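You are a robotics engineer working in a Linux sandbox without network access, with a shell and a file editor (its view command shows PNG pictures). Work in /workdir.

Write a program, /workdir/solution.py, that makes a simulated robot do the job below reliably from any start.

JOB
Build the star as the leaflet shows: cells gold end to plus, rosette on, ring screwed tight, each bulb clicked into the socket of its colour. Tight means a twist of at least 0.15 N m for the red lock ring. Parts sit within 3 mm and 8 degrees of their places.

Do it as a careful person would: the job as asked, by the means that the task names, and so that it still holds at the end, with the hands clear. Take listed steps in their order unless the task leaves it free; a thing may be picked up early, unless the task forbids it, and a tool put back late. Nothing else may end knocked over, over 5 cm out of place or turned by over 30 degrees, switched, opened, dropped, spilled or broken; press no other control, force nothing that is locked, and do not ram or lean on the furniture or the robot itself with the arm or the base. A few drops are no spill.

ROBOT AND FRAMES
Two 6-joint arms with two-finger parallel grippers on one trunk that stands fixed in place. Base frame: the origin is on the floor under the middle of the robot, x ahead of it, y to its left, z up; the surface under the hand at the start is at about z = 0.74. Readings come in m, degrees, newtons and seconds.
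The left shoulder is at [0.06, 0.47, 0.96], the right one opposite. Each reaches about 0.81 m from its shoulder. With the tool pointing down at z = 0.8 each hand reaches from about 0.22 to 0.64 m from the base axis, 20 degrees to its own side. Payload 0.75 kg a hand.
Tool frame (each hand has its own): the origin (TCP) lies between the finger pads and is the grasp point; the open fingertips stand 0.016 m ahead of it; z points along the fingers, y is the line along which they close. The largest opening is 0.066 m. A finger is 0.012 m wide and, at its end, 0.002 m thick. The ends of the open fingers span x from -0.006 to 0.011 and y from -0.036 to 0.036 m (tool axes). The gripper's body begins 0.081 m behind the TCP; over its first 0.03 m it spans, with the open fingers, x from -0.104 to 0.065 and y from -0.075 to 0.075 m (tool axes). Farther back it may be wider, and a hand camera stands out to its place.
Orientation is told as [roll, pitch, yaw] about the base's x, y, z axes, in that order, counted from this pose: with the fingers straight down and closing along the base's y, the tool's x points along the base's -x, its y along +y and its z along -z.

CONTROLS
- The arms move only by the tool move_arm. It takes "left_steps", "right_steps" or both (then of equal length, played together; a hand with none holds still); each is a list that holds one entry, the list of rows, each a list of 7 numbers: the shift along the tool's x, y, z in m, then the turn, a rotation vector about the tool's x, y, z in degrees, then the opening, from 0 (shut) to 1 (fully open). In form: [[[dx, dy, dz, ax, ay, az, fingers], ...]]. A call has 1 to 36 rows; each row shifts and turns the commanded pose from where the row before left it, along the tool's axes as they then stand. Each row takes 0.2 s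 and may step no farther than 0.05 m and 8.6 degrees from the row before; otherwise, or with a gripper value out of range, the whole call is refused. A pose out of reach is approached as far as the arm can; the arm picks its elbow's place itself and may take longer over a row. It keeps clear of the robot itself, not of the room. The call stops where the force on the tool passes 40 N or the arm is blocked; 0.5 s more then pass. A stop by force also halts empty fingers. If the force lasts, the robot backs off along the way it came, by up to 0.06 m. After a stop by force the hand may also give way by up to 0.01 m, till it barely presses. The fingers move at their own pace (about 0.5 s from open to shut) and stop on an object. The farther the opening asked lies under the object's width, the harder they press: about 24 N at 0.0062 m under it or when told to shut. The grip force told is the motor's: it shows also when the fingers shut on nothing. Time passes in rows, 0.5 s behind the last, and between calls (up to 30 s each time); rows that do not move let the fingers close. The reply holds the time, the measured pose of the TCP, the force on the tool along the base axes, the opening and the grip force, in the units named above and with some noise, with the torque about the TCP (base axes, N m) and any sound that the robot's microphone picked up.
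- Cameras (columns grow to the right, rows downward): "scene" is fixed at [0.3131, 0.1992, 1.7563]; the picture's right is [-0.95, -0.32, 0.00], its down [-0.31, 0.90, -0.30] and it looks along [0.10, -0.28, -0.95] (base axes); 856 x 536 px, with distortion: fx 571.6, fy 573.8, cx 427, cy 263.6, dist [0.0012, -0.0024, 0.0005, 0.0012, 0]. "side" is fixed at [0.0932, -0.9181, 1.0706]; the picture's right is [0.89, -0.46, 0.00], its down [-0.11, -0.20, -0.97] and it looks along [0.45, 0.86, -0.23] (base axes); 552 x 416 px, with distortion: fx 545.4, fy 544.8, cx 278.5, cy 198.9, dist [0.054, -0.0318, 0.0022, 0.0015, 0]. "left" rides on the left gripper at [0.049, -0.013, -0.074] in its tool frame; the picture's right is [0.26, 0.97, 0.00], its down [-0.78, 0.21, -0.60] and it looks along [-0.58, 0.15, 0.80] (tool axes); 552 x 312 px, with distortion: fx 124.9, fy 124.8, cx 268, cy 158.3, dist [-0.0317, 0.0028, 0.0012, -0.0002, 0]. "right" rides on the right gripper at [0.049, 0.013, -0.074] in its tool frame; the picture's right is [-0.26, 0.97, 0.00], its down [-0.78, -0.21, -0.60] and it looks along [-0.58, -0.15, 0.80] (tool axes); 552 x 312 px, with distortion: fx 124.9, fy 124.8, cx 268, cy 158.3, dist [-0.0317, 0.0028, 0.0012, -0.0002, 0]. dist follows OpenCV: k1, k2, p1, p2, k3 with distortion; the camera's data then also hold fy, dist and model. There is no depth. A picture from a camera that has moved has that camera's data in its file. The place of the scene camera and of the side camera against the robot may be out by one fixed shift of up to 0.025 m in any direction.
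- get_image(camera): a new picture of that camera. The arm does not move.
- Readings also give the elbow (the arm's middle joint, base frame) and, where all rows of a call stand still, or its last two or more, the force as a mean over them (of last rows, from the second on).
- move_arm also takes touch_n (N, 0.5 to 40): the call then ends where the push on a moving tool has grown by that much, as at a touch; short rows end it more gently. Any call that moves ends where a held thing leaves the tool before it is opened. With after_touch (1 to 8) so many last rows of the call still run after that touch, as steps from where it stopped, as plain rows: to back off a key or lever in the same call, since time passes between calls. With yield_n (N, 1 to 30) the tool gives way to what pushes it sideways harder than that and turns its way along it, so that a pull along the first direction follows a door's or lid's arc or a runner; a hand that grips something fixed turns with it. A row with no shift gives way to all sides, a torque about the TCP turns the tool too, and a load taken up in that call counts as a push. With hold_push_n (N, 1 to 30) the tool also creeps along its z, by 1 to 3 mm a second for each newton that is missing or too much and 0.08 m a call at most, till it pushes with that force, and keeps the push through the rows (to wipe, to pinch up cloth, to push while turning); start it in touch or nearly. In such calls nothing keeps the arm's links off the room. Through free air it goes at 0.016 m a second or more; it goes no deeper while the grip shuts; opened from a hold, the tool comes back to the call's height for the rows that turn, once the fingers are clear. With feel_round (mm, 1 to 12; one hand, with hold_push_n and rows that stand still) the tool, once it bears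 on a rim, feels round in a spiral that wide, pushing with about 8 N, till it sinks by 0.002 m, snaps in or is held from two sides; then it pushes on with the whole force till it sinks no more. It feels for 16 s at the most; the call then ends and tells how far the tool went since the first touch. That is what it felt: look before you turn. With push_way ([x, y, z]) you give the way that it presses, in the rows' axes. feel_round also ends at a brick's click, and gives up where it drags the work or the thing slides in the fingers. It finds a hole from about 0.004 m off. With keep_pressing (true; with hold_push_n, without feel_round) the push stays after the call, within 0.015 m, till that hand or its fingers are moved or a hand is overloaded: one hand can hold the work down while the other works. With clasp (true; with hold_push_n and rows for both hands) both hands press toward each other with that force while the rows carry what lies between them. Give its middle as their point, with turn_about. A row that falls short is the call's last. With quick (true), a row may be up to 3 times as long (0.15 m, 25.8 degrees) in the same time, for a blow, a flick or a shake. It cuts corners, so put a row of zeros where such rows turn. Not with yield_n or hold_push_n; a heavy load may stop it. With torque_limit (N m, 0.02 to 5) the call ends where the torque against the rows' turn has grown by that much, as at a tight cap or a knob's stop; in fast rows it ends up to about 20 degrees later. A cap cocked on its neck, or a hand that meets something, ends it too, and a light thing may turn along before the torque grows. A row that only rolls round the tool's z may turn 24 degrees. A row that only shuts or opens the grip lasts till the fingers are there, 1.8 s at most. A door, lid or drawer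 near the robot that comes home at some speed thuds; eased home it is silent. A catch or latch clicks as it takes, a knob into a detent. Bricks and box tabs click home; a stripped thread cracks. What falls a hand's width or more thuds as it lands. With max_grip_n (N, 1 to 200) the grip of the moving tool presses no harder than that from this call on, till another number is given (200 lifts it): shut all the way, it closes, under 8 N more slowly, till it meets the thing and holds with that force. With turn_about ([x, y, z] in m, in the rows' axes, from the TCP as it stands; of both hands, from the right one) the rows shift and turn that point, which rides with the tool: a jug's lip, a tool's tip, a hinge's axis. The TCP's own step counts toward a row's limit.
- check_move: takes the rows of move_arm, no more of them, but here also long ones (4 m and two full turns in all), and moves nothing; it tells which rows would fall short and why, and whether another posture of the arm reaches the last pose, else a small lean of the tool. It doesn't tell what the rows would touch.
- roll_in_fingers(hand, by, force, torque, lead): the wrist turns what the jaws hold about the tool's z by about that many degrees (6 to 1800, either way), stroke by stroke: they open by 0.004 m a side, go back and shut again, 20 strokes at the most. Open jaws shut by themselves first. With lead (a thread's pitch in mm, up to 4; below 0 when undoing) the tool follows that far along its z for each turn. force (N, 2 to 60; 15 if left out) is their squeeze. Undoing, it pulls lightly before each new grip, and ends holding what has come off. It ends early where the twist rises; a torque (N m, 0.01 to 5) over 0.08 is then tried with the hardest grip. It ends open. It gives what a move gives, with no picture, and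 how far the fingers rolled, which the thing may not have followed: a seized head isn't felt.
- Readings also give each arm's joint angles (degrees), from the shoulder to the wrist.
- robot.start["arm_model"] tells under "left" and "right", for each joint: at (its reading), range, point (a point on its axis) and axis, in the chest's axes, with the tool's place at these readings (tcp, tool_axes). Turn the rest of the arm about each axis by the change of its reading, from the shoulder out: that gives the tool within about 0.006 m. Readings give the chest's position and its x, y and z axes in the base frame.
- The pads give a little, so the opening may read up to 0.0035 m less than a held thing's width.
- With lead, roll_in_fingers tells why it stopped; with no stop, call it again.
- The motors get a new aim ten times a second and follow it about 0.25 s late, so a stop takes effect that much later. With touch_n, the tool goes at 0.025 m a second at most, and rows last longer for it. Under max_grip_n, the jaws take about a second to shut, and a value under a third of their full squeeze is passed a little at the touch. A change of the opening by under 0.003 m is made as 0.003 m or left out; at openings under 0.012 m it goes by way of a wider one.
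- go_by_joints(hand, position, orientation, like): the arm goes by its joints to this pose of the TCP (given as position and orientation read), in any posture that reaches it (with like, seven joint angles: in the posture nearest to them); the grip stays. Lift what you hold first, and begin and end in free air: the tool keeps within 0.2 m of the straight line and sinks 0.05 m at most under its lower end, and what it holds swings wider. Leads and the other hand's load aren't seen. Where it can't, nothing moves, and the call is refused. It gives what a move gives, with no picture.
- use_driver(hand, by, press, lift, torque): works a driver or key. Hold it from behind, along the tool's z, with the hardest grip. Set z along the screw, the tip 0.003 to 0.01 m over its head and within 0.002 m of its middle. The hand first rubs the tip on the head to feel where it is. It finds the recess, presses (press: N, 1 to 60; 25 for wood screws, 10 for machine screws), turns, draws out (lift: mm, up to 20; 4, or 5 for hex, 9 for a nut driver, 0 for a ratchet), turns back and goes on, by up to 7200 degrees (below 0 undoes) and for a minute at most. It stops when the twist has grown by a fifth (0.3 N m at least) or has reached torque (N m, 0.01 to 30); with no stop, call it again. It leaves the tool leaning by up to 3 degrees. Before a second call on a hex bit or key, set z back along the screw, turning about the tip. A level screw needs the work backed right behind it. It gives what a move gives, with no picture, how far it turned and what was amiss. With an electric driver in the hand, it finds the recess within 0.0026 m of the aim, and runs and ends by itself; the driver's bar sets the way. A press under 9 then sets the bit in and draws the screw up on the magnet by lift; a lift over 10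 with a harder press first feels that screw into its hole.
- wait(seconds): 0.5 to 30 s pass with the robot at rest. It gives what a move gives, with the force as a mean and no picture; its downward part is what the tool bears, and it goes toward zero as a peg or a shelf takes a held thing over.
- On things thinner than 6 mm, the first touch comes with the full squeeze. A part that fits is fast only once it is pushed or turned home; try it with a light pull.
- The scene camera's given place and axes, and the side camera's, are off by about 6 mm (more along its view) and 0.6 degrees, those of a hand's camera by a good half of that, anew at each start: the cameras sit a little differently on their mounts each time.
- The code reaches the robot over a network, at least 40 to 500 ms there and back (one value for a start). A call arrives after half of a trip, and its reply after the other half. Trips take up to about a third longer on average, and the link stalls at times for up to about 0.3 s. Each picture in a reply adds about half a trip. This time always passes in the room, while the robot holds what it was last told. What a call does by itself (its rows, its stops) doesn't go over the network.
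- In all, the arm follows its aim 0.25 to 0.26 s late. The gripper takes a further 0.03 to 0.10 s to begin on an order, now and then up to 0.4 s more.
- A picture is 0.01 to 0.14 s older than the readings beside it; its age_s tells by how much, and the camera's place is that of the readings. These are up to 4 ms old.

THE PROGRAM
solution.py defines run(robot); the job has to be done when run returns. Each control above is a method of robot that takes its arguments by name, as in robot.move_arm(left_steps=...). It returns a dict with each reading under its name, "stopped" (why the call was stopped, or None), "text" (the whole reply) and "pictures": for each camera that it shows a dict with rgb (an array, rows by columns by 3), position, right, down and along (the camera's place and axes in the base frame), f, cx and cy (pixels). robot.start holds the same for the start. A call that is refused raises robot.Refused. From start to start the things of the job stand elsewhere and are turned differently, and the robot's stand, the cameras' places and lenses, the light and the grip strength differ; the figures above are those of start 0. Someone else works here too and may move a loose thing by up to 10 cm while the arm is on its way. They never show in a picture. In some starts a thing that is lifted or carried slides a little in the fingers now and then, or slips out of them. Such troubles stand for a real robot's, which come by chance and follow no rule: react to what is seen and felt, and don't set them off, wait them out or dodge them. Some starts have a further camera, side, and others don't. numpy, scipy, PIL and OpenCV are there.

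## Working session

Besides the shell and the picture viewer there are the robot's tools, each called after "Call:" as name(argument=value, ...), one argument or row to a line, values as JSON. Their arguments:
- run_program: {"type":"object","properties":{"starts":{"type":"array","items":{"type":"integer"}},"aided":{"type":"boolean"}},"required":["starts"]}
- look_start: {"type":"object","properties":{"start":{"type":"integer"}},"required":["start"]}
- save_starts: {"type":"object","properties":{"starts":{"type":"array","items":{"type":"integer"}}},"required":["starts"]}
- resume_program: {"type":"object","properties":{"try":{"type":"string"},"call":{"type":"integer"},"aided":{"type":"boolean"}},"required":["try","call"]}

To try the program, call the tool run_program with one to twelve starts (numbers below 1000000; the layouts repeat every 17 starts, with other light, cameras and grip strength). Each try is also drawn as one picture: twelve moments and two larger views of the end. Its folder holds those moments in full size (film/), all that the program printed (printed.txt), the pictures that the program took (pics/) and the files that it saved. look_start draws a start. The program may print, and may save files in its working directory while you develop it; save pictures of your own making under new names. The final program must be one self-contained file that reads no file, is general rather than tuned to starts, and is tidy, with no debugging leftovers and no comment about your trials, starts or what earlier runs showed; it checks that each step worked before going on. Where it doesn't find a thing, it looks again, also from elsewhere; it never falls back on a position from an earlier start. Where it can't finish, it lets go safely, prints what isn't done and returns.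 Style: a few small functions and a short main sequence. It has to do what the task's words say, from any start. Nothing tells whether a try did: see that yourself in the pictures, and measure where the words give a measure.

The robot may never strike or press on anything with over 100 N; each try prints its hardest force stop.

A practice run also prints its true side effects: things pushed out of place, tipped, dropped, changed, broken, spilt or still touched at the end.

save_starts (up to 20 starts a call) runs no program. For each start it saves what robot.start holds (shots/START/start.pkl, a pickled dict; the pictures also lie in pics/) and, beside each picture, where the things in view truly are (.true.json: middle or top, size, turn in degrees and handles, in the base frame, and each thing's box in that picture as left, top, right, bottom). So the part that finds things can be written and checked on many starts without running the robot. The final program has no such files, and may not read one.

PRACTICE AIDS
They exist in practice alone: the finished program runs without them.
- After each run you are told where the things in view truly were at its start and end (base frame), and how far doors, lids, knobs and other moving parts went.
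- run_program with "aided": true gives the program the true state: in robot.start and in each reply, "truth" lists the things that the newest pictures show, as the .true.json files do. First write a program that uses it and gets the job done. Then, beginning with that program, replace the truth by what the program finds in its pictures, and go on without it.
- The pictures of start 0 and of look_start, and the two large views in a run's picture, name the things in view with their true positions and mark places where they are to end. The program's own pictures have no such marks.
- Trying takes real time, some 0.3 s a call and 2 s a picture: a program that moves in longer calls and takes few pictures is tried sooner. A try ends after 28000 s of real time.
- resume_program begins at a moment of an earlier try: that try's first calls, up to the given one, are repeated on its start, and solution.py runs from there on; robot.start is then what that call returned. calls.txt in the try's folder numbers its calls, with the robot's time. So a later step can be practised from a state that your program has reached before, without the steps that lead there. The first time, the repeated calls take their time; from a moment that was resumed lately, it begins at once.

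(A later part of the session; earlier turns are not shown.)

```bash
cd /workdir && cat src/80_*.py src/90_*.py
```

```text
# ---------------------------------------------------------------- handling

def squared(held):
    """A pose in the tool's frame after the pads have centred the thing and brought its axis into line."""
    axis = held[:3, 2] * ([0, 1, 0] if abs(held[1, 2]) > 0.7 else [1, 0, 1])
    pose = from_step([0, 0, 0, *np.degrees(np.cross(held[:3, 2], axis / norm(axis)))]) @ held
    pose[:3, 3] = held[:3, 3] * [1, 0, 1]
    return pose


def in_hand(arm, view):
    """The pose of the held part in the tool's frame, measured anew; as it was if it cannot be made out."""
    if not arm.grips():
        raise Trouble(f"the {arm.load.name} slipped from the fingers")
    swing = 10 if arm.load.socket else 4
    pose = measure_closely(view, arm.load, arm.pose @ arm.held, (0.003, 0.003, 0.003, swing, swing, 0.01))
    return arm.held if pose is None else inv(arm.pose) @ pose


def approach(bench, arm, tool, width):
    """Bring the open hand to stand over a pose, with the other arm out of the way; gives its view."""
    for other in bench.arms:
        if other is not arm:
            other.park()
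    arm.width = width
    arm.fingers(width + PLAY)
    arm.travel(shift(*0.04 * way_up(tool)) @ tool)
    return arm.look()


def confirm(view, thing):
    """Measure a thing in a close view, where it has to be about as it was last seen."""
    if isinstance(thing, Part):
        pose = measure_closely(view, thing, thing.pose, slack(thing.pose, height=0.002, dip=7 if thing.socket else 1))
        pose = pose if shows(view, thing, pose) else None
    else:
        pose = measure(view, thing, thing.pose, height=0.002, dip=1)
    if pose is None or gap(thing.pose, pose) > 0.012:
        raise Trouble(f"the {thing.name} is not where it was")
    thing.pose = pose


def grip(bench, thing, grasp):
    """Measure a thing from close by and shut the fingers on it, a little higher if they catch on something wider."""
    arm = grasp.arm
    note('grip', thing.name, arm.side, grasp.attitude, grasp.width, round(grasp.cost, 1))  # dev
    thing.tried.append(grasp)
    confirm(approach(bench, arm, grip_pose(thing, grasp.attitude, grasp.width)[0], grasp.width), thing)
    tool = grip_pose(thing, grasp.attitude, grasp.width)[0]
    for rise in (0, 0.002):
        arm.descend(shift(z=rise) @ tool, (0.022, 0.009, 0), way_up(tool))
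        note('  down', err(arm, tool, PINCH), arm.q.round(), arm.reading('force'))  # dev
        arm.held = squared(inv(arm.pose) @ thing.pose)
        opening = arm.fingers(0)
        if arm.grips():
            return
        arm.fingers(grasp.width + PLAY)
        note('  shut to', opening)  # dev
        if opening < grasp.width:
            break
    raise Trouble(f"the fingers found no hold on the {thing.name}")


def pick(bench, part, grasp):
    arm = grasp.arm
    grip(bench, part, grasp)
    arm.load, part.clicked = part, False
    arm.lift()
    arm.held = in_hand(arm, arm.look())


def release(arm):
    """Open the fingers a little and draw the hand up and away."""
    arm.load = None
    arm.fingers(arm.width + 0.007)
    arm.lift()


def carry(bench, arm, target, height):
    """Bring the held part to stand over a target; gives the target, spun to suit the hand."""
    cost, target = placing(arm, arm.held, arm.width, target, bench.relief(arm.load))
    note('  carry', round(cost, 1), mm(to_step(target))[:3])  # dev
    if cost == np.inf:
        raise Trouble(f"the hand has no room to put the {arm.load.name}")
    hover = shift(z=height) @ target @ inv(arm.held)
    near = gap(arm.pose, hover) < 0.03 and row_count(arm.pose, hover, 0.1, 30) == 1
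    (arm.line if near else arm.travel)(hover)
    return target


def lay_down(bench, arm, rest):
    rest = carry(bench, arm, rest, 0.03)
    arm.held = in_hand(arm, arm.look())
    arm.descend(rest @ inv(arm.held), (0.01, 0))
    arm.load.pose = rest
    arm.ease()
    release(arm)


def nudge(bench, part):
    """Push a part that cannot be gripped a little way with the fingertips."""
    _, arm, tool, way = plan_nudge(bench.arms, part, bench.relief(part))
    note('nudge', part.name, round(_, 1), way)  # dev
    if arm is None:
        raise Trouble(f"the {part.name} is out of reach")
    approach(bench, arm, tool, 0)
    arm.descend(tool, (0.022, 0.009, 0), way_up(tool))
    if (arm.pose - tool)[2, 3] > 0.004:
        raise Trouble(f"the fingers found no room behind the {part.name}")
    arm.line(shift(*way) @ tool)
    arm.line(shift(*way * 0.85) @ tool)
    arm.lift()


def line_up(bench, arm):
    """Hover over the held part's seat until the part and the star are as expected; gives the tool's pose at the seat."""
    part, star = arm.load, bench.star
    for _ in range(3):
        planned, held = star.pose, arm.held
        seat = inv(planned) @ carry(bench, arm, planned @ part.seat, part.entry + 0.025)
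        view = arm.look()
        arm.held = in_hand(arm, view)
        found = (measure(view, mark, planned, level=0.006, height=0.003, dip=0.5) for mark in (part.socket, GLIMPSE) if mark)
        pose = next((pose for pose in found if pose is not None), None)
        note('  hover', pose is not None and mm(to_step(inv(planned @ seat) @ pose @ seat)))  # dev
        pose = measure(bench.scene(), star, planned) if pose is None else pose
        if pose is None:
            break
        bench.set_star(pose)
        if gap(planned @ seat, pose @ seat) < 0.012 and angle_between(held[:3, 2], arm.held[:3, 2]) < 6:
            return pose @ seat @ inv(arm.held)
    raise Trouble("the star frame is not where it was")


def feel_in(arm, goal):
    """Lower the held part lightly into its seat, feeling about for it if it is blocked; tells whether it went in."""
    def height():
        return (arm.pose - goal)[2, 3]

    entry = arm.load.entry
    arm.descend(goal, (entry + 0.012, entry + 0.003, entry - 0.006))
    note('  in', err(arm, goal, PINCH))  # dev
    if height() > entry - 0.0035:
        arm.rub()
        note('  rubbed', err(arm, goal, PINCH))  # dev
        goal = shift(z=-height()) @ arm.pose
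    if height() > entry - 0.0035:
        return False
    arm.hop(goal)
    return height() < 0.009


def push_home(bench, arm):
    """Put the held part into its seat and push, harder each time, until it clicks, if it is a part that does."""
    part = arm.load
    for _ in range(3):
        goal = line_up(bench, arm)
        for harder in (0, 5, 10) if feel_in(arm, goal) else ():
            before = err(arm, goal, PINCH)  # dev
            with suppress(Trouble):
                arm.bear(part.push + harder)
            note('  pressed', before, err(arm, goal, PINCH), part.clicked, arm.reading('force'), heard(arm))  # dev
            arm.ease()
            if part.clicked or part.bore or not arm.grips():
                return release(arm)
        arm.ease()
        arm.lift()
    raise Trouble(f"the {part.name} did not go into its seat")


def pat(bench, arm, part):
    """Press with both fingertips, from two sides, on a rosette or ring that hangs askew on the post."""
    top = (bench.star.pose @ part.seat)[:3, 3] + part.profile[-1, 0] * UP
    for skew in (45, -45):
        tool = pointing(top, bearing(top - SHOULDER[arm.side]) + skew, 0) @ shift(-PINCH[0], 0, -FINGERTIP)
        approach(bench, arm, shift(z=0.02) @ tool, 0.021)
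        arm.descend(tool, (0.035, 0.025, 0.015, 0.005, -0.003))
        note('  pat', err(arm, tool))  # dev
        arm.ease()
        arm.lift()


def let_go(bench):
    """After a mishap, put back what is still held and take the hands away."""
    for arm in bench.arms:
        mishaps = suppress(Trouble, bench.robot.Refused)
        with mishaps:
            arm.ease()
            if arm.load and arm.grips() and not arm.load.clicked:
                lay_down(bench, arm, arm.load.pose)
        with mishaps:
            if arm.pose[2, 3] < TRAVEL_HEIGHT or arm.opening == 0:
                release(arm)
        with mishaps:
            arm.park()


# --------------------------------------------------------------------- job

# A plan that costs more than this is weighed against a detour.
EASY = 7.0
# The twist, as it reads, at which the ring is well over the 0.15 N m asked.
TIGHT = 0.35


def get_ready(bench):
    for arm in bench.arms:
        arm.park()
        if not arm.find_mount():
            raise Trouble(f"the {arm.side} camera does not show the fingers")
    bench.calibrate()


def move_aside(bench, part, plan):
    if plan.grasp is None:
        return nudge(bench, part)
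    pick(bench, part, plan.grasp)
    lay_down(bench, plan.grasp.arm, plan.target)


def slide_star(bench):
    """Slide the star, by its post, to where the hands reach all of it; a part in its way is moved first instead."""
    star, loose = bench.star, [part for part in bench.parts if not part.seated]
    path = plan_slide(star, bench.blocks, loose)
    blocking = in_the_way(loose, swept(path, 0.016))
    note('slide', mm(to_step(path[0]))[[0, 1, 5]], mm(to_step(path[-1]))[[0, 1, 5]], [p.name for p in blocking + in_the_way(bench.blocks, swept(path, 0.008))])  # dev
    if blocking:
        part = max(blocking, key=lambda part: len(grasps(bench.arms, part, bench.relief())))
        plan = plan_detour(bench.arms, part, star.at(path[-1]), bench.relief(part), swept(path, 0.02))
        return move_aside(bench, part, plan)
    star.width = bench.ring.width if bench.ring.seated else star.width
    star.floor = HUB_TOP + 0.003 if bench.rosette.seated else star.floor
    steps = [pose @ inv(path[0]) for pose in path]
    costs = {grasp: grasp.cost + max(strain(grasp.arm, step @ grip_pose(star, grasp.attitude, star.width)[0])
                                     for step in steps[3::6]) for grasp in grasps(bench.arms, star, bench.relief())}
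    if min(costs.values(), default=np.inf) == np.inf:
        raise Trouble("the star frame is out of reach")
    grasp = min(costs, key=costs.get)
    grip(bench, star, grasp)
    grasp.arm.follow(grasp.arm.path_through([step @ grasp.arm.pose for step in steps]))
    grasp.arm.ease()
    release(grasp.arm)
    star.pose = path[-1]
    bench.calibrate()
    bench.home = path[-1]
    bench.bulbs[1:] = sorted(bench.bulbs[1:], key=lambda bulb: -norm((star.pose @ bulb.seat)[:3, 3] - SHOULDER["right"]))
    note('slid', mm(to_step(inv(path[-1]) @ star.pose)));residuals(bench)  # dev


def check_seat(bench, part, view):
    """Look whether a part is on its seat, and note whether it is fast there."""
    seat = bench.star.pose @ part.seat
    pose = measure_closely(view, part, seat, slack(seat, 0.004, 0.003, 4))
    there = pose is not None and norm((pose - seat)[:3, 3]) < 0.01 or part.clicked and shows(view, part, seat)
    note('  seat', pose is not None and mm(to_step(inv(seat) @ pose)), shows(view, part, seat), there)  # dev
    part.seated = there and (part.clicked or part.bore > 0)
    part.pose = seat if part.seated else pose if there else None


def search(bench, part):
    """Look for a part with the hand cameras, on its seat and over the table, and then near the post."""
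    seat = bench.star.pose @ part.seat
    arm = bench.nearest(seat[:3, 3])
    lookout = pointing(seat[:3, 3] + 0.03 * UP, bearing(seat[:3, 3] - SHOULDER[arm.side]), 15)
    view = approach(bench, arm, lookout, 0.05)
    check_seat(bench, part, view)
    if part.pose is None and part.bore and shows(view, part, seat):
        pat(bench, arm, part)
        check_seat(bench, part, approach(bench, arm, lookout, 0.05))
    for arm, (reach, heading) in product(bench.arms, ((0.45, -55), (0.45, -25), (0.4, 5), (0.3, -80))):
        if part.pose is None:
            heading *= np.sign(SHOULDER[arm.side][1])
            lookout = pointing(SHOULDER[arm.side] + polar(reach, heading), heading, 0)
            bench.locate(approach(bench, arm, lookout, 0.05), part)
    if part.pose is None:
        bench.locate(bench.overview(), part, hub=0.02)
    if part.pose is None:
        raise Trouble(f"the {part.name} is not to be seen")


def install(part, bench):
    """Fit a part; if no grip will do for that, bring it to a better place on the table instead."""
    if part.pose is None or gap(part.pose, bench.star.pose @ part.seat) < 0.02:
        search(bench, part)
    if part.seated:
        return
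    relief = bench.relief(part)
    plan = plan_fitting(bench.arms, part, bench.star, relief)
    note('plan', part.name, round(plan.cost, 1))  # dev
    if plan.cost > EASY:
        detour = plan_detour(bench.arms, part, bench.star, relief)
        note('detour', round(detour.cost, 1))  # dev
        if detour.cost <= plan.cost:
            return move_aside(bench, part, detour)
    pick(bench, part, plan.grasp)
    push_home(bench, plan.grasp.arm)
    check_seat(bench, part, plan.grasp.arm.look())
    if not part.seated:
        raise Trouble(f"the {part.name} is not fast on its seat")


def grip_ring(bench, arm, heading):
    """Measure the ring on the post and grip it with the fingertips clear of the rosette; gives its height."""
    star, ring = bench.star, bench.ring
    view = approach(bench, arm, pointing(star.pose[:3, 3] + (POST_TOP + FINGERTIP) * UP, heading, 0), ring.width)
    confirm(view, star)
    bench.set_star(star.pose)
    home = star.pose @ shift(z=HUB_TOP)
    pose = measure_closely(view, ring, shift(z=0.004) @ home, slack(home, level=0.001, height=0.006))
    if not shows(view, ring, pose):
        ring.seated, ring.pose = False, None
        raise Trouble("the ring is not to be seen on the post")
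    height = (pose - home)[2, 3]
    arm.descend(pointing(home[:3, 3] + (max(height, 0) + 0.006 + FINGERTIP) * UP, heading, 0), (0.022, 0.009, 0))
    arm.fingers(0)
    note('  ring', round(height * 1e3, 1), mm(to_step(inv(ring.pose) @ arm.pose))[:3], arm.reading('finger_force'))  # dev
    if not arm.grips():
        raise Trouble("the fingers found no hold on the ring")
    return height


def twist_tight(arm):
    """Bear on the ring, so that the star stays, and twist in small steps; tells whether it got tight."""
    arm.bear(15)
    twists = []
    while len(twists) < 8 and not (len(twists) > 1 and min(twists[-2:]) > TIGHT):
        arm.roll([1.5, 1, 0, 0])
        twists.append(arm.twist())
    note('  twists', np.round(twists, 2), mm(to_step(arm.pose))[:3], arm.reading('force'), heard(arm))  # dev
    return min(twists[-2:]) > TIGHT


def tighten(bench):
    """Screw the ring down in strokes of the wrist until it is tight."""
    post = bench.star.pose[:3, 3]
    arm = bench.nearest(post)
    for _ in range(9):
        height = grip_ring(bench, arm, bearing(post - SHOULDER[arm.side]) + 135)
        arm.bear(3)
        free = arm.roll([10] * 27, torque_limit=0.1)
        note('  stroke', mm(to_step(inv(bench.ring.pose) @ arm.pose))[:3], arm.q[5].round(), round(arm.twist(), 2), heard(arm))  # dev
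        bench.tight = not free and twist_tight(arm) and height < 0.005
        arm.ease()
        release(arm)
        if bench.tight:
            bench.ring.seat = shift(z=HUB_TOP)
            return
        arm.roll([(-135 - arm.read_q[5]) / 14] * 14)
    raise Trouble("the ring does not get tight")


def steps_left(bench):
    """What is still to do, in the leaflet's order, as pairs of a description and a function."""
    def fitting(*parts):
        return [(f"fit the {part.name}", partial(install, part)) for part in parts if not part.seated]

    steps = fitting(*bench.cells, bench.rosette, bench.ring)
    steps += [("tighten the ring", tighten)] * (not bench.tight) + fitting(*bench.bulbs)
    if steps and (bench.home is None or gap(bench.star.pose, bench.home) > 0.04):
        steps.insert(0, ("slide the star into reach", slide_star))
    return [("calibrate the arms", get_ready)] * (not bench.stars) + steps


def do_next(bench, tries):
    """Look at the table and do the next step, with a word about any mishap."""
    name = steps_left(bench)[0][0]
    try:
        if bench.stars:
            bench.survey()
        name, step = steps_left(bench)[0]
        note('=====', name)  # dev
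        step(bench)
    except (Trouble, bench.robot.Refused) as trouble:
        print(f"While trying to {name}: {trouble}.")
        note('TROUBLE', trouble)  # dev
        let_go(bench)
    tries[name] += 1


def run(robot):
    bench, tries = Bench(robot), Counter()
    while steps_left(bench) and max(tries.values(), default=0) < 12:
        do_next(bench, tries)
    let_go(bench)
    left = ", ".join(name for name, _ in steps_left(bench))
    print(f"Not done: {left}." if left else "The star is built.")
```

```bash
cd /workdir && cat src/10_*.py src/50_*.py
```

```text
"""Build the pepper-light star: cells, rosette, lock ring, white bulb, coloured bulbs.

The arms are first calibrated on pictures of the star frame. Every part is then
measured with a hand camera before it is gripped, in the fingers and in its seat.
Lengths are in metres, angles in degrees, poses are 4 x 4 matrices.
"""
from collections import Counter, namedtuple
from contextlib import suppress
from copy import copy
from functools import partial
from itertools import product

import cv2
import numpy as np
from numpy.linalg import inv, norm
from scipy.optimize import least_squares
from scipy.spatial.transform import Rotation

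UP = np.array([0.0, 0.0, 1.0])
TABLE = 0.74


class Trouble(Exception):
    """A step did not work out."""


# ---------------------------------------------------------------- geometry

def shift(x=0.0, y=0.0, z=0.0):
    pose = np.eye(4)
    pose[:3, 3] = x, y, z
    return pose


def turn(axis, angle):
    i, j = {"x": (1, 2), "y": (2, 0), "z": (0, 1)}[axis]
    pose = np.eye(4)
    pose[i, i] = pose[j, j] = np.cos(np.radians(angle))
    pose[j, i] = np.sin(np.radians(angle))
    pose[i, j] = -pose[j, i]
    return pose


def from_step(step):
    """The pose of a shift followed by a rotation vector."""
    pose = shift(*step[:3])
    pose[:3, :3] = cv2.Rodrigues(np.radians(np.asarray(step[3:], float)))[0]
    return pose


def to_step(pose):
    return np.r_[pose[:3, 3], Rotation.from_matrix(pose[:3, :3]).as_rotvec(degrees=True)]


def apply(pose, points):
    return np.asarray(points) @ pose[:3, :3].T + pose[:3, 3]


def wrap(angle):
    return (angle + 180) % 360 - 180


def bearing(vector):
    return np.degrees(np.arctan2(vector[1], vector[0]))


def polar(radius, angle, z=0.0):
    angle = np.radians(angle)
    return np.stack(np.broadcast_arrays(radius * np.cos(angle), radius * np.sin(angle), z), -1)


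def angle_between(a, b):
    return np.degrees(np.arccos(np.clip(a @ b / norm(a) / norm(b), -1, 1)))


def gap(a, b):
    """The level distance between two poses."""
    return norm(a[:2, 3] - b[:2, 3])


def covers(corners, point):
    """Whether a point lies over or under a polygon."""
    return cv2.pointPolygonTest(corners[:, :2].astype(np.float32), point[:2].tolist(), False) > 0


def pointing(point, heading, tilt):
    """The tool at a point, its fingers tilted from straight down toward a heading."""
    return shift(*point) @ turn("z", heading) @ turn("y", 180 - tilt)


# -------------------------------------------------------------- kinematics

SHOULDER = {"left": np.array([0.06, 0.47, 0.96]), "right": np.array([0.06, -0.47, 0.96])}
UPPER_ARM, ELBOW_KINK, FOREARM, HAND = 0.30585, 11.227, 0.3, 0.1997
JOINT_LOW = np.array([-170, -95, 22, -168, -100, -168])
JOINT_HIGH = np.array([170, 69, 168, 168, 121, 168])


def forward(side, q):
    elbow = shift(*SHOULDER[side]) @ turn("z", q[0]) @ turn("y", q[1] + ELBOW_KINK) @ shift(z=UPPER_ARM)
    wrist = elbow @ turn("y", q[2] - ELBOW_KINK) @ shift(z=FOREARM)
    return wrist @ turn("z", q[3]) @ turn("y", q[4]) @ turn("z", q[5]) @ shift(z=HAND)


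def postures(side, pose):
    """The joint angles that give a tool pose, one set for each way the wrist can bend."""
    wrist = pose[:3, 3] - HAND * pose[:3, 2] - SHOULDER[side]
    span = norm(wrist)
    if not 0.05 < span < UPPER_ARM + FOREARM:
        return []
    bend = np.degrees(np.arccos((span**2 - UPPER_ARM**2 - FOREARM**2) / (2 * UPPER_ARM * FOREARM)))
    rise = np.degrees(np.arccos((span**2 + UPPER_ARM**2 - FOREARM**2) / (2 * UPPER_ARM * span)))
    arm = [bearing(wrist), angle_between(wrist, UP) - rise - ELBOW_KINK, bend + ELBOW_KINK]
    rest = (turn("z", arm[0]) @ turn("y", arm[1] + arm[2]))[:3, :3].T @ pose[:3, :3]
    roll, pitch, spin = bearing(rest[:, 2]), angle_between(rest[:, 2], UP), bearing(rest[2] * [-1, 1, 1])
    return [np.r_[arm, roll, pitch, spin], np.r_[arm, wrap(roll + 180), -pitch, wrap(spin + 180)]]


def jacobian(side, q, point):
    """The shift of a point in the tool's frame, and the tool's turn, for one degree of each joint."""
    here = forward(side, q)
    moved = [forward(side, q + 0.01 * unit) for unit in np.eye(6)]
    return np.array([np.r_[apply(pose, point) - apply(here, point), to_step(pose @ inv(here))[3:]]
                     for pose in moved]).T / 0.01


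# -------------------------------------------------------------------- arms

FULL_OPENING = 0.066
# The point of the tool that is brought to a part's axis, and how much wider than the part the fingers open.
PINCH, PLAY = np.array([0.003, 0, 0.008]), 0.012
TRAVEL_HEIGHT = 0.865
# With the elbow straighter than this, the friction in the joints reads as a large force.
BENT_ELBOW = 45
# How far each joint rests from its aim after turning backward (row 0) or forward (row 1),
# and how much farther for each metre by which the hand's weight acts on it.
LAGS = np.array([[0.17, 0.38, 0.23, 0.06, 0.24, 0.15], [-0.15, -0.37, -0.3, -0.18, -0.23, -0.14]])
SAGS = np.array([[0, 4.4, 1.9, 0, 2.7, 0], [0, 1.2, 1.2, 0, 2.4, 0]])
# The stiffness of each joint, in N m for a degree.
STIFFNESS = np.array([3.0, 4.5, 5.5, 1.15, 2.5, 0.17])
# Points of the gripper that may hang lowest.
HAND_CORNERS = np.array([[0, 0, FINGERTIP], [0.065, 0, -0.081], [-0.104, 0, -0.094], [0, 0.075, -0.081],
                         [0, -0.075, -0.081]])


def between(a, b, part):
    step = to_step(inv(a) @ b)
    return a @ from_step(part * step)


def row_count(a, b, stride, swing=6.0):
    step = to_step(inv(a) @ b)
    return int(max(norm(step[:3]) / stride, norm(step[3:]) / swing)) + 1


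def way_up(tool):
    """The direction nearest to straight up that runs along the finger pads."""
    way = UP - tool[2, 1] * tool[:3, 1]
    return way / norm(way)


class Arm:
    """One arm: its calibration, its camera and moves that make up for the friction in its joints.

    Joint angles here are true ones, the readings plus the calibrated offsets.
    """

    def __init__(self, robot, side):
        self.robot, self.side, self.reply = robot, side, robot.start
        self.offsets, self.mount_error, self.cast = np.zeros(6), np.zeros(6), None
        self.command = self.read_pose()
        self.mount = inv(self.command) @ camera_pose(robot.start["pictures"][side])
        self.read_q = self.aim = self.read_joints(self.command)
        self.opening, self.width, self.load, self.held = FULL_OPENING, FULL_OPENING, None, None

    def reading(self, name):
        return self.reply[f"{self.side}_{name}"]

    def read_pose(self):
        roll, pitch, yaw = self.reading("orientation")
        return (shift(*self.reading("position")) @ turn("z", yaw) @ turn("y", pitch) @ turn("x", roll)
                @ turn("y", 180))

    def read_joints(self, pose, doubt=0.04):
        """The joint readings, made finer by the tool pose read with them."""
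        q = np.delete(self.reading("joint angles"), 2) * ([-1, 1, 1, -1, 1, -1] if self.side == "left" else 1)
        scale = np.repeat([1e-4, 0.05], 3)
        for _ in range(1 if doubt < 0.1 else 2):
            here = forward(self.side, q)
            miss = np.r_[pose[:3, 3] - here[:3, 3], to_step(pose @ inv(here))[3:]] / scale
            slopes = jacobian(self.side, q, np.zeros(3)) / scale[:, None]
            q = q + np.linalg.solve(slopes.T @ slopes + np.eye(6) / doubt**2, slopes.T @ miss)
        return q

    @property
    def q(self):
        return self.read_q + self.offsets

    @property
    def pose(self):
        return forward(self.side, self.q)

    def camera(self, tool):
        return tool @ self.mount @ from_step(self.mount_error)

    def look(self):
        picture = self.robot.get_image(camera=self.side)["pictures"][self.side]
        self.read_q = self.read_joints(camera_pose(picture) @ inv(self.mount), 0.5)
        pose = self.camera(self.pose)
        return View(picture, pose, white_of(picture, pose, self.cast))

    def find_mount(self):
        """Tell from the outline of the fingers how the camera truly sits on the hand."""
        view = self.look()
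        view.pose = self.mount
        found = fit(view, finger_shape(self.reading("opening")), np.eye(4), (0.003, 0.003, 0.004, 0.3, 0.3, 0.3),
                    (16, 10, 6, 4, 2))
        self.mount_error = to_step(inv(self.mount) @ inv(found.pose) @ self.mount)
        return found.count > 45

    def solve(self, pose, near=None):
        """Joint angles for a pose with the wrist well bent, or the nearest to given ones; None if out of reach."""
        options = [q for q in postures(self.side, pose)
                   if np.all((q - self.offsets > JOINT_LOW - (near is not None) * 4)
                             & (q - self.offsets < JOINT_HIGH + (near is not None) * 4))]
        if near is not None:
            return min(options, key=lambda q: np.abs(q - near).sum(), default=None)
        return next((q for q in options if q[4] > 12), None)

    def is_easy(self, pose):
        q = self.solve(pose)
        return q is not None and q[2] > BENT_ELBOW

    def take(self, reply):
        self.reply = reply
        self.read_q = self.read_joints(self.read_pose())
        if self.load and "snap" in reply["text"]:
            self.load.clicked = True
        if "commanded pose is now" in (reply["stopped"] or ""):
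            self.command, self.aim = self.read_pose(), self.read_q

    def send(self, aims, **options):
        """Play a list of motor aims as rows; tells whether they ran to their end."""
        rows = []
        for aim in aims:
            start, end = self.command, forward(self.side, aim)
            count = row_count(start, end, 0.048, 8.4)
            step = to_step(inv(start) @ between(start, end, 1 / count))
            for k in range(1, count + 1):
                pose = between(start, end, k / count)
                rows.append([*to_step(inv(self.command) @ pose).tolist(), self.opening / FULL_OPENING])
                self.command = pose
            self.aim = aim
        for first in range(0, len(rows), 36):
            self.take(self.robot.move_arm(**{f"{self.side}_steps": [rows[first:first + 36]]}, **options))
            if self.reply["stopped"]:
                return False
        return True

    def aims_for(self, path):
        """Motor aims for a path: each joint aims ahead by its lag; one that stays aims between its lags."""
        aims, last, ways = [], self.q, np.full(6, 0.5)
        for q in path:
            turning = np.abs(q - last) > 0.02
            ways, last = np.where(turning, q > last, ways), np.where(turning, q, last)
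            back, ahead = LAGS - SAGS * np.degrees(jacobian(self.side, q, [0, 0, -0.12])[2])
            aims.append(last - self.offsets - back - ways * (ahead - back))
        return aims

    def path_through(self, poses):
        path = [self.q]
        for pose in poses:
            path.append(self.solve(pose, path[-1]))
            if path[-1] is None or np.abs(path[-1] - path[-2]).max() > 45:
                raise Trouble(f"the {self.side} hand cannot reach a pose")
        return path[1:]

    def check_move(self):
        if self.reply["stopped"]:
            raise Trouble(f"the {self.side} hand was {self.reply['stopped']}")

    def follow(self, path):
        aims = self.aims_for(path)
        self.send(aims + aims[-1:])
        self.check_move()

    def line(self, goal):
        """Go straight to a pose."""
        count = row_count(self.pose, goal, 0.01)
        self.follow(self.path_through([between(self.pose, goal, k / count) for k in range(1, count + 1)]))

    def lift(self):
        self.line(shift(*0.035 * way_up(self.pose)) @ self.pose)

    def hop(self, goal):
        """Go to a pose close by, given as an absolute one, since the small errors of rows add up."""
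        aim, = self.aims_for(self.path_through([goal]))
        command = forward(self.side, aim)
        angles = Rotation.from_matrix((command @ turn("y", 180))[:3, :3]).as_euler("xyz", degrees=True)
        try:
            reply = self.robot.go_by_joints(hand=self.side, position=command[:3, 3].tolist(),
                                            orientation=angles.tolist(), like=self.reading("joint angles"))
            self.command, self.aim = command, aim
            self.take(reply)
        except self.robot.Refused:
            self.send([aim] * 2)
        self.check_move()

    def ease(self):
        """Stop pressing on anything."""
        self.hop(self.pose)

    def descend(self, goal, heights, way=UP):
        for height in heights:
            self.hop(shift(*height * way) @ goal)

    def give(self, force):
        """How far the soft joints yield when the tool bears straight down with a force."""
        return -force * np.degrees(jacobian(self.side, self.q, PINCH)[2]) / STIFFNESS

    def bear(self, force):
        """Press straight down on what the tool has met, without leaning on it sideways."""
        self.follow([self.q + self.give(force * part) for part in np.linspace(0.1, 1, 7)])

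    def rub(self):
        """Feel for a hole in a spiral, bearing lightly on what the tool has met."""
        offsets = [*polar(np.linspace(0.0005, 0.003, 30), 36 * np.arange(30)), np.zeros(3)]
        self.follow([q + self.give(3) for q in self.path_through([shift(*offset) @ self.pose for offset in offsets])])

    def raised(self, q):
        """The same tool attitude with the gripper and its load at the height for travel, or as near as it gets."""
        pose = forward(self.side, q)
        corners = np.r_[HAND_CORNERS, apply(self.held, self.load.points[::50])] if self.load else HAND_CORNERS
        rise = max(0.0, TRAVEL_HEIGHT - apply(pose, corners)[:, 2].min())
        inward = (SHOULDER[self.side] - pose[:3, 3]) * [1, 1, 0]
        for draw in np.arange(0, 0.2, 0.02):
            higher = self.solve(shift(*(rise * UP + draw * inward)) @ pose, q)
            if higher is not None and higher[2] >= min(q[2], BENT_ELBOW):
                return higher
        return q

    def sweep(self, a, b, stride=0.035):
        count = max(row_count(forward(self.side, a), forward(self.side, b), stride), int(np.abs(b - a).max() / 7) + 1)
        return [a + (b - a) * k / count for k in range(1, count + 1)]

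    def travel(self, goal):
        """Rise, swing over and come down to a pose."""
        end = self.solve(goal)
        if end is None:
            raise Trouble(f"the {self.side} hand cannot reach a pose")
        up, over = self.raised(self.q), self.raised(end)
        self.follow(self.sweep(self.q, up) + [self.raised(q) for q in self.sweep(up, over)] + self.sweep(over, end, 0.025))

    def roll(self, angles, **options):
        """Turn the last joint alone by these steps; tells whether they ran to their end."""
        rows = [[0, 0, 0, 0, 0, angle, self.opening / FULL_OPENING] for angle in angles]
        self.command, self.aim = self.command @ turn("z", sum(angles)), self.aim + [0, 0, 0, 0, 0, sum(angles)]
        self.take(self.robot.move_arm(**{f"{self.side}_steps": [rows]}, **options))
        return not self.reply["stopped"]

    def twist(self):
        """The torque that resists a clockwise roll."""
        return -self.read_pose()[:3, 2] @ self.reading("ft_torque")

    def fingers(self, opening):
        self.opening = min(opening, FULL_OPENING)
        self.send([self.aim])
        return self.reading("opening")

    def grips(self):
        """Whether the shut fingers stand as wide apart as what they should hold."""
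        return self.opening == 0 and -0.005 < self.reading("opening") - self.width < 0.001

    def park(self):
        sign = np.sign(SHOULDER[self.side][1])
        rest = pointing([0.25, 0.6 * sign, 1.0], 35 * sign, 0)
        if gap(self.pose, rest) > 0.03:
            self.travel(rest)


# ------------------------------------------------------------- calibration

Sighting = namedtuple("Sighting", "arm session read_q seen root")


def sight_star(arm, session, guess):
    """Measure the star in the hand camera's frame; None if it cannot be made out."""
    view = arm.look()
    loose = (0.02, 0.02, 0.015, 5, 5, 6)
    found = fit(view, star_shape, guess, loose, (10, 7, 4, 3, 2))
    if found.count < 150:
        other = fit(view, star_shape, guess_star(view), loose, (10, 7, 7, 4, 3, 2))
        found = max(found, other, key=lambda entry: entry.count)
    if found.count < 100:
        return None
    if arm.cast is None:
        white = white_of(view.picture, view.pose, None)
        arm.cast = white / white[0]
    covariance = inv(found.weights + np.diag(1 / np.square(loose))) + np.diag(np.repeat([0.0005, 0.1], 3)**2)
    return Sighting(arm, session, arm.read_q, inv(view.pose) @ found.pose, np.linalg.cholesky(inv(covariance)).T)


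def calibrate(arms, sightings, stars):
    """Fit joint offsets and camera mounts so that all sightings of a session agree; gives the stars' poses."""
    spread = np.r_[np.tile([2, 0.5, 0.5, 4, 2, 4, 0.0005, 0.0005, 0.0007, 0.2, 0.2, 0.2], 2), 0.002,
                   np.tile([0.1, 0.1, 30], len(stars))]
    mounts = [arm.mount_error for arm in arms]

    def unpack(values):
        values = values * spread
        for k, arm in enumerate(arms):
            arm.offsets, arm.mount_error = values[12 * k:12 * k + 6], mounts[k] + values[12 * k + 6:12 * k + 12]
        return [shift(star[0, 3] + x, star[1, 3] + y, TABLE + values[24]) @ turn("z", bearing(star[:, 0]) + yaw)
                for star, (x, y, yaw) in zip(stars, values[25:].reshape(-1, 3))]

    def misses(values):
        poses = unpack(values)
        return np.concatenate([values] + [
            root @ to_step(inv(arm.camera(forward(arm.side, q + arm.offsets)) @ seen) @ poses[session])
            for arm, session, q, seen, root in sightings])

    rough = least_squares(misses, np.zeros(len(spread)), max_nfev=6)
    return unpack(least_squares(misses, rough.x, loss="soft_l1", f_scale=2, max_nfev=10).x)
```

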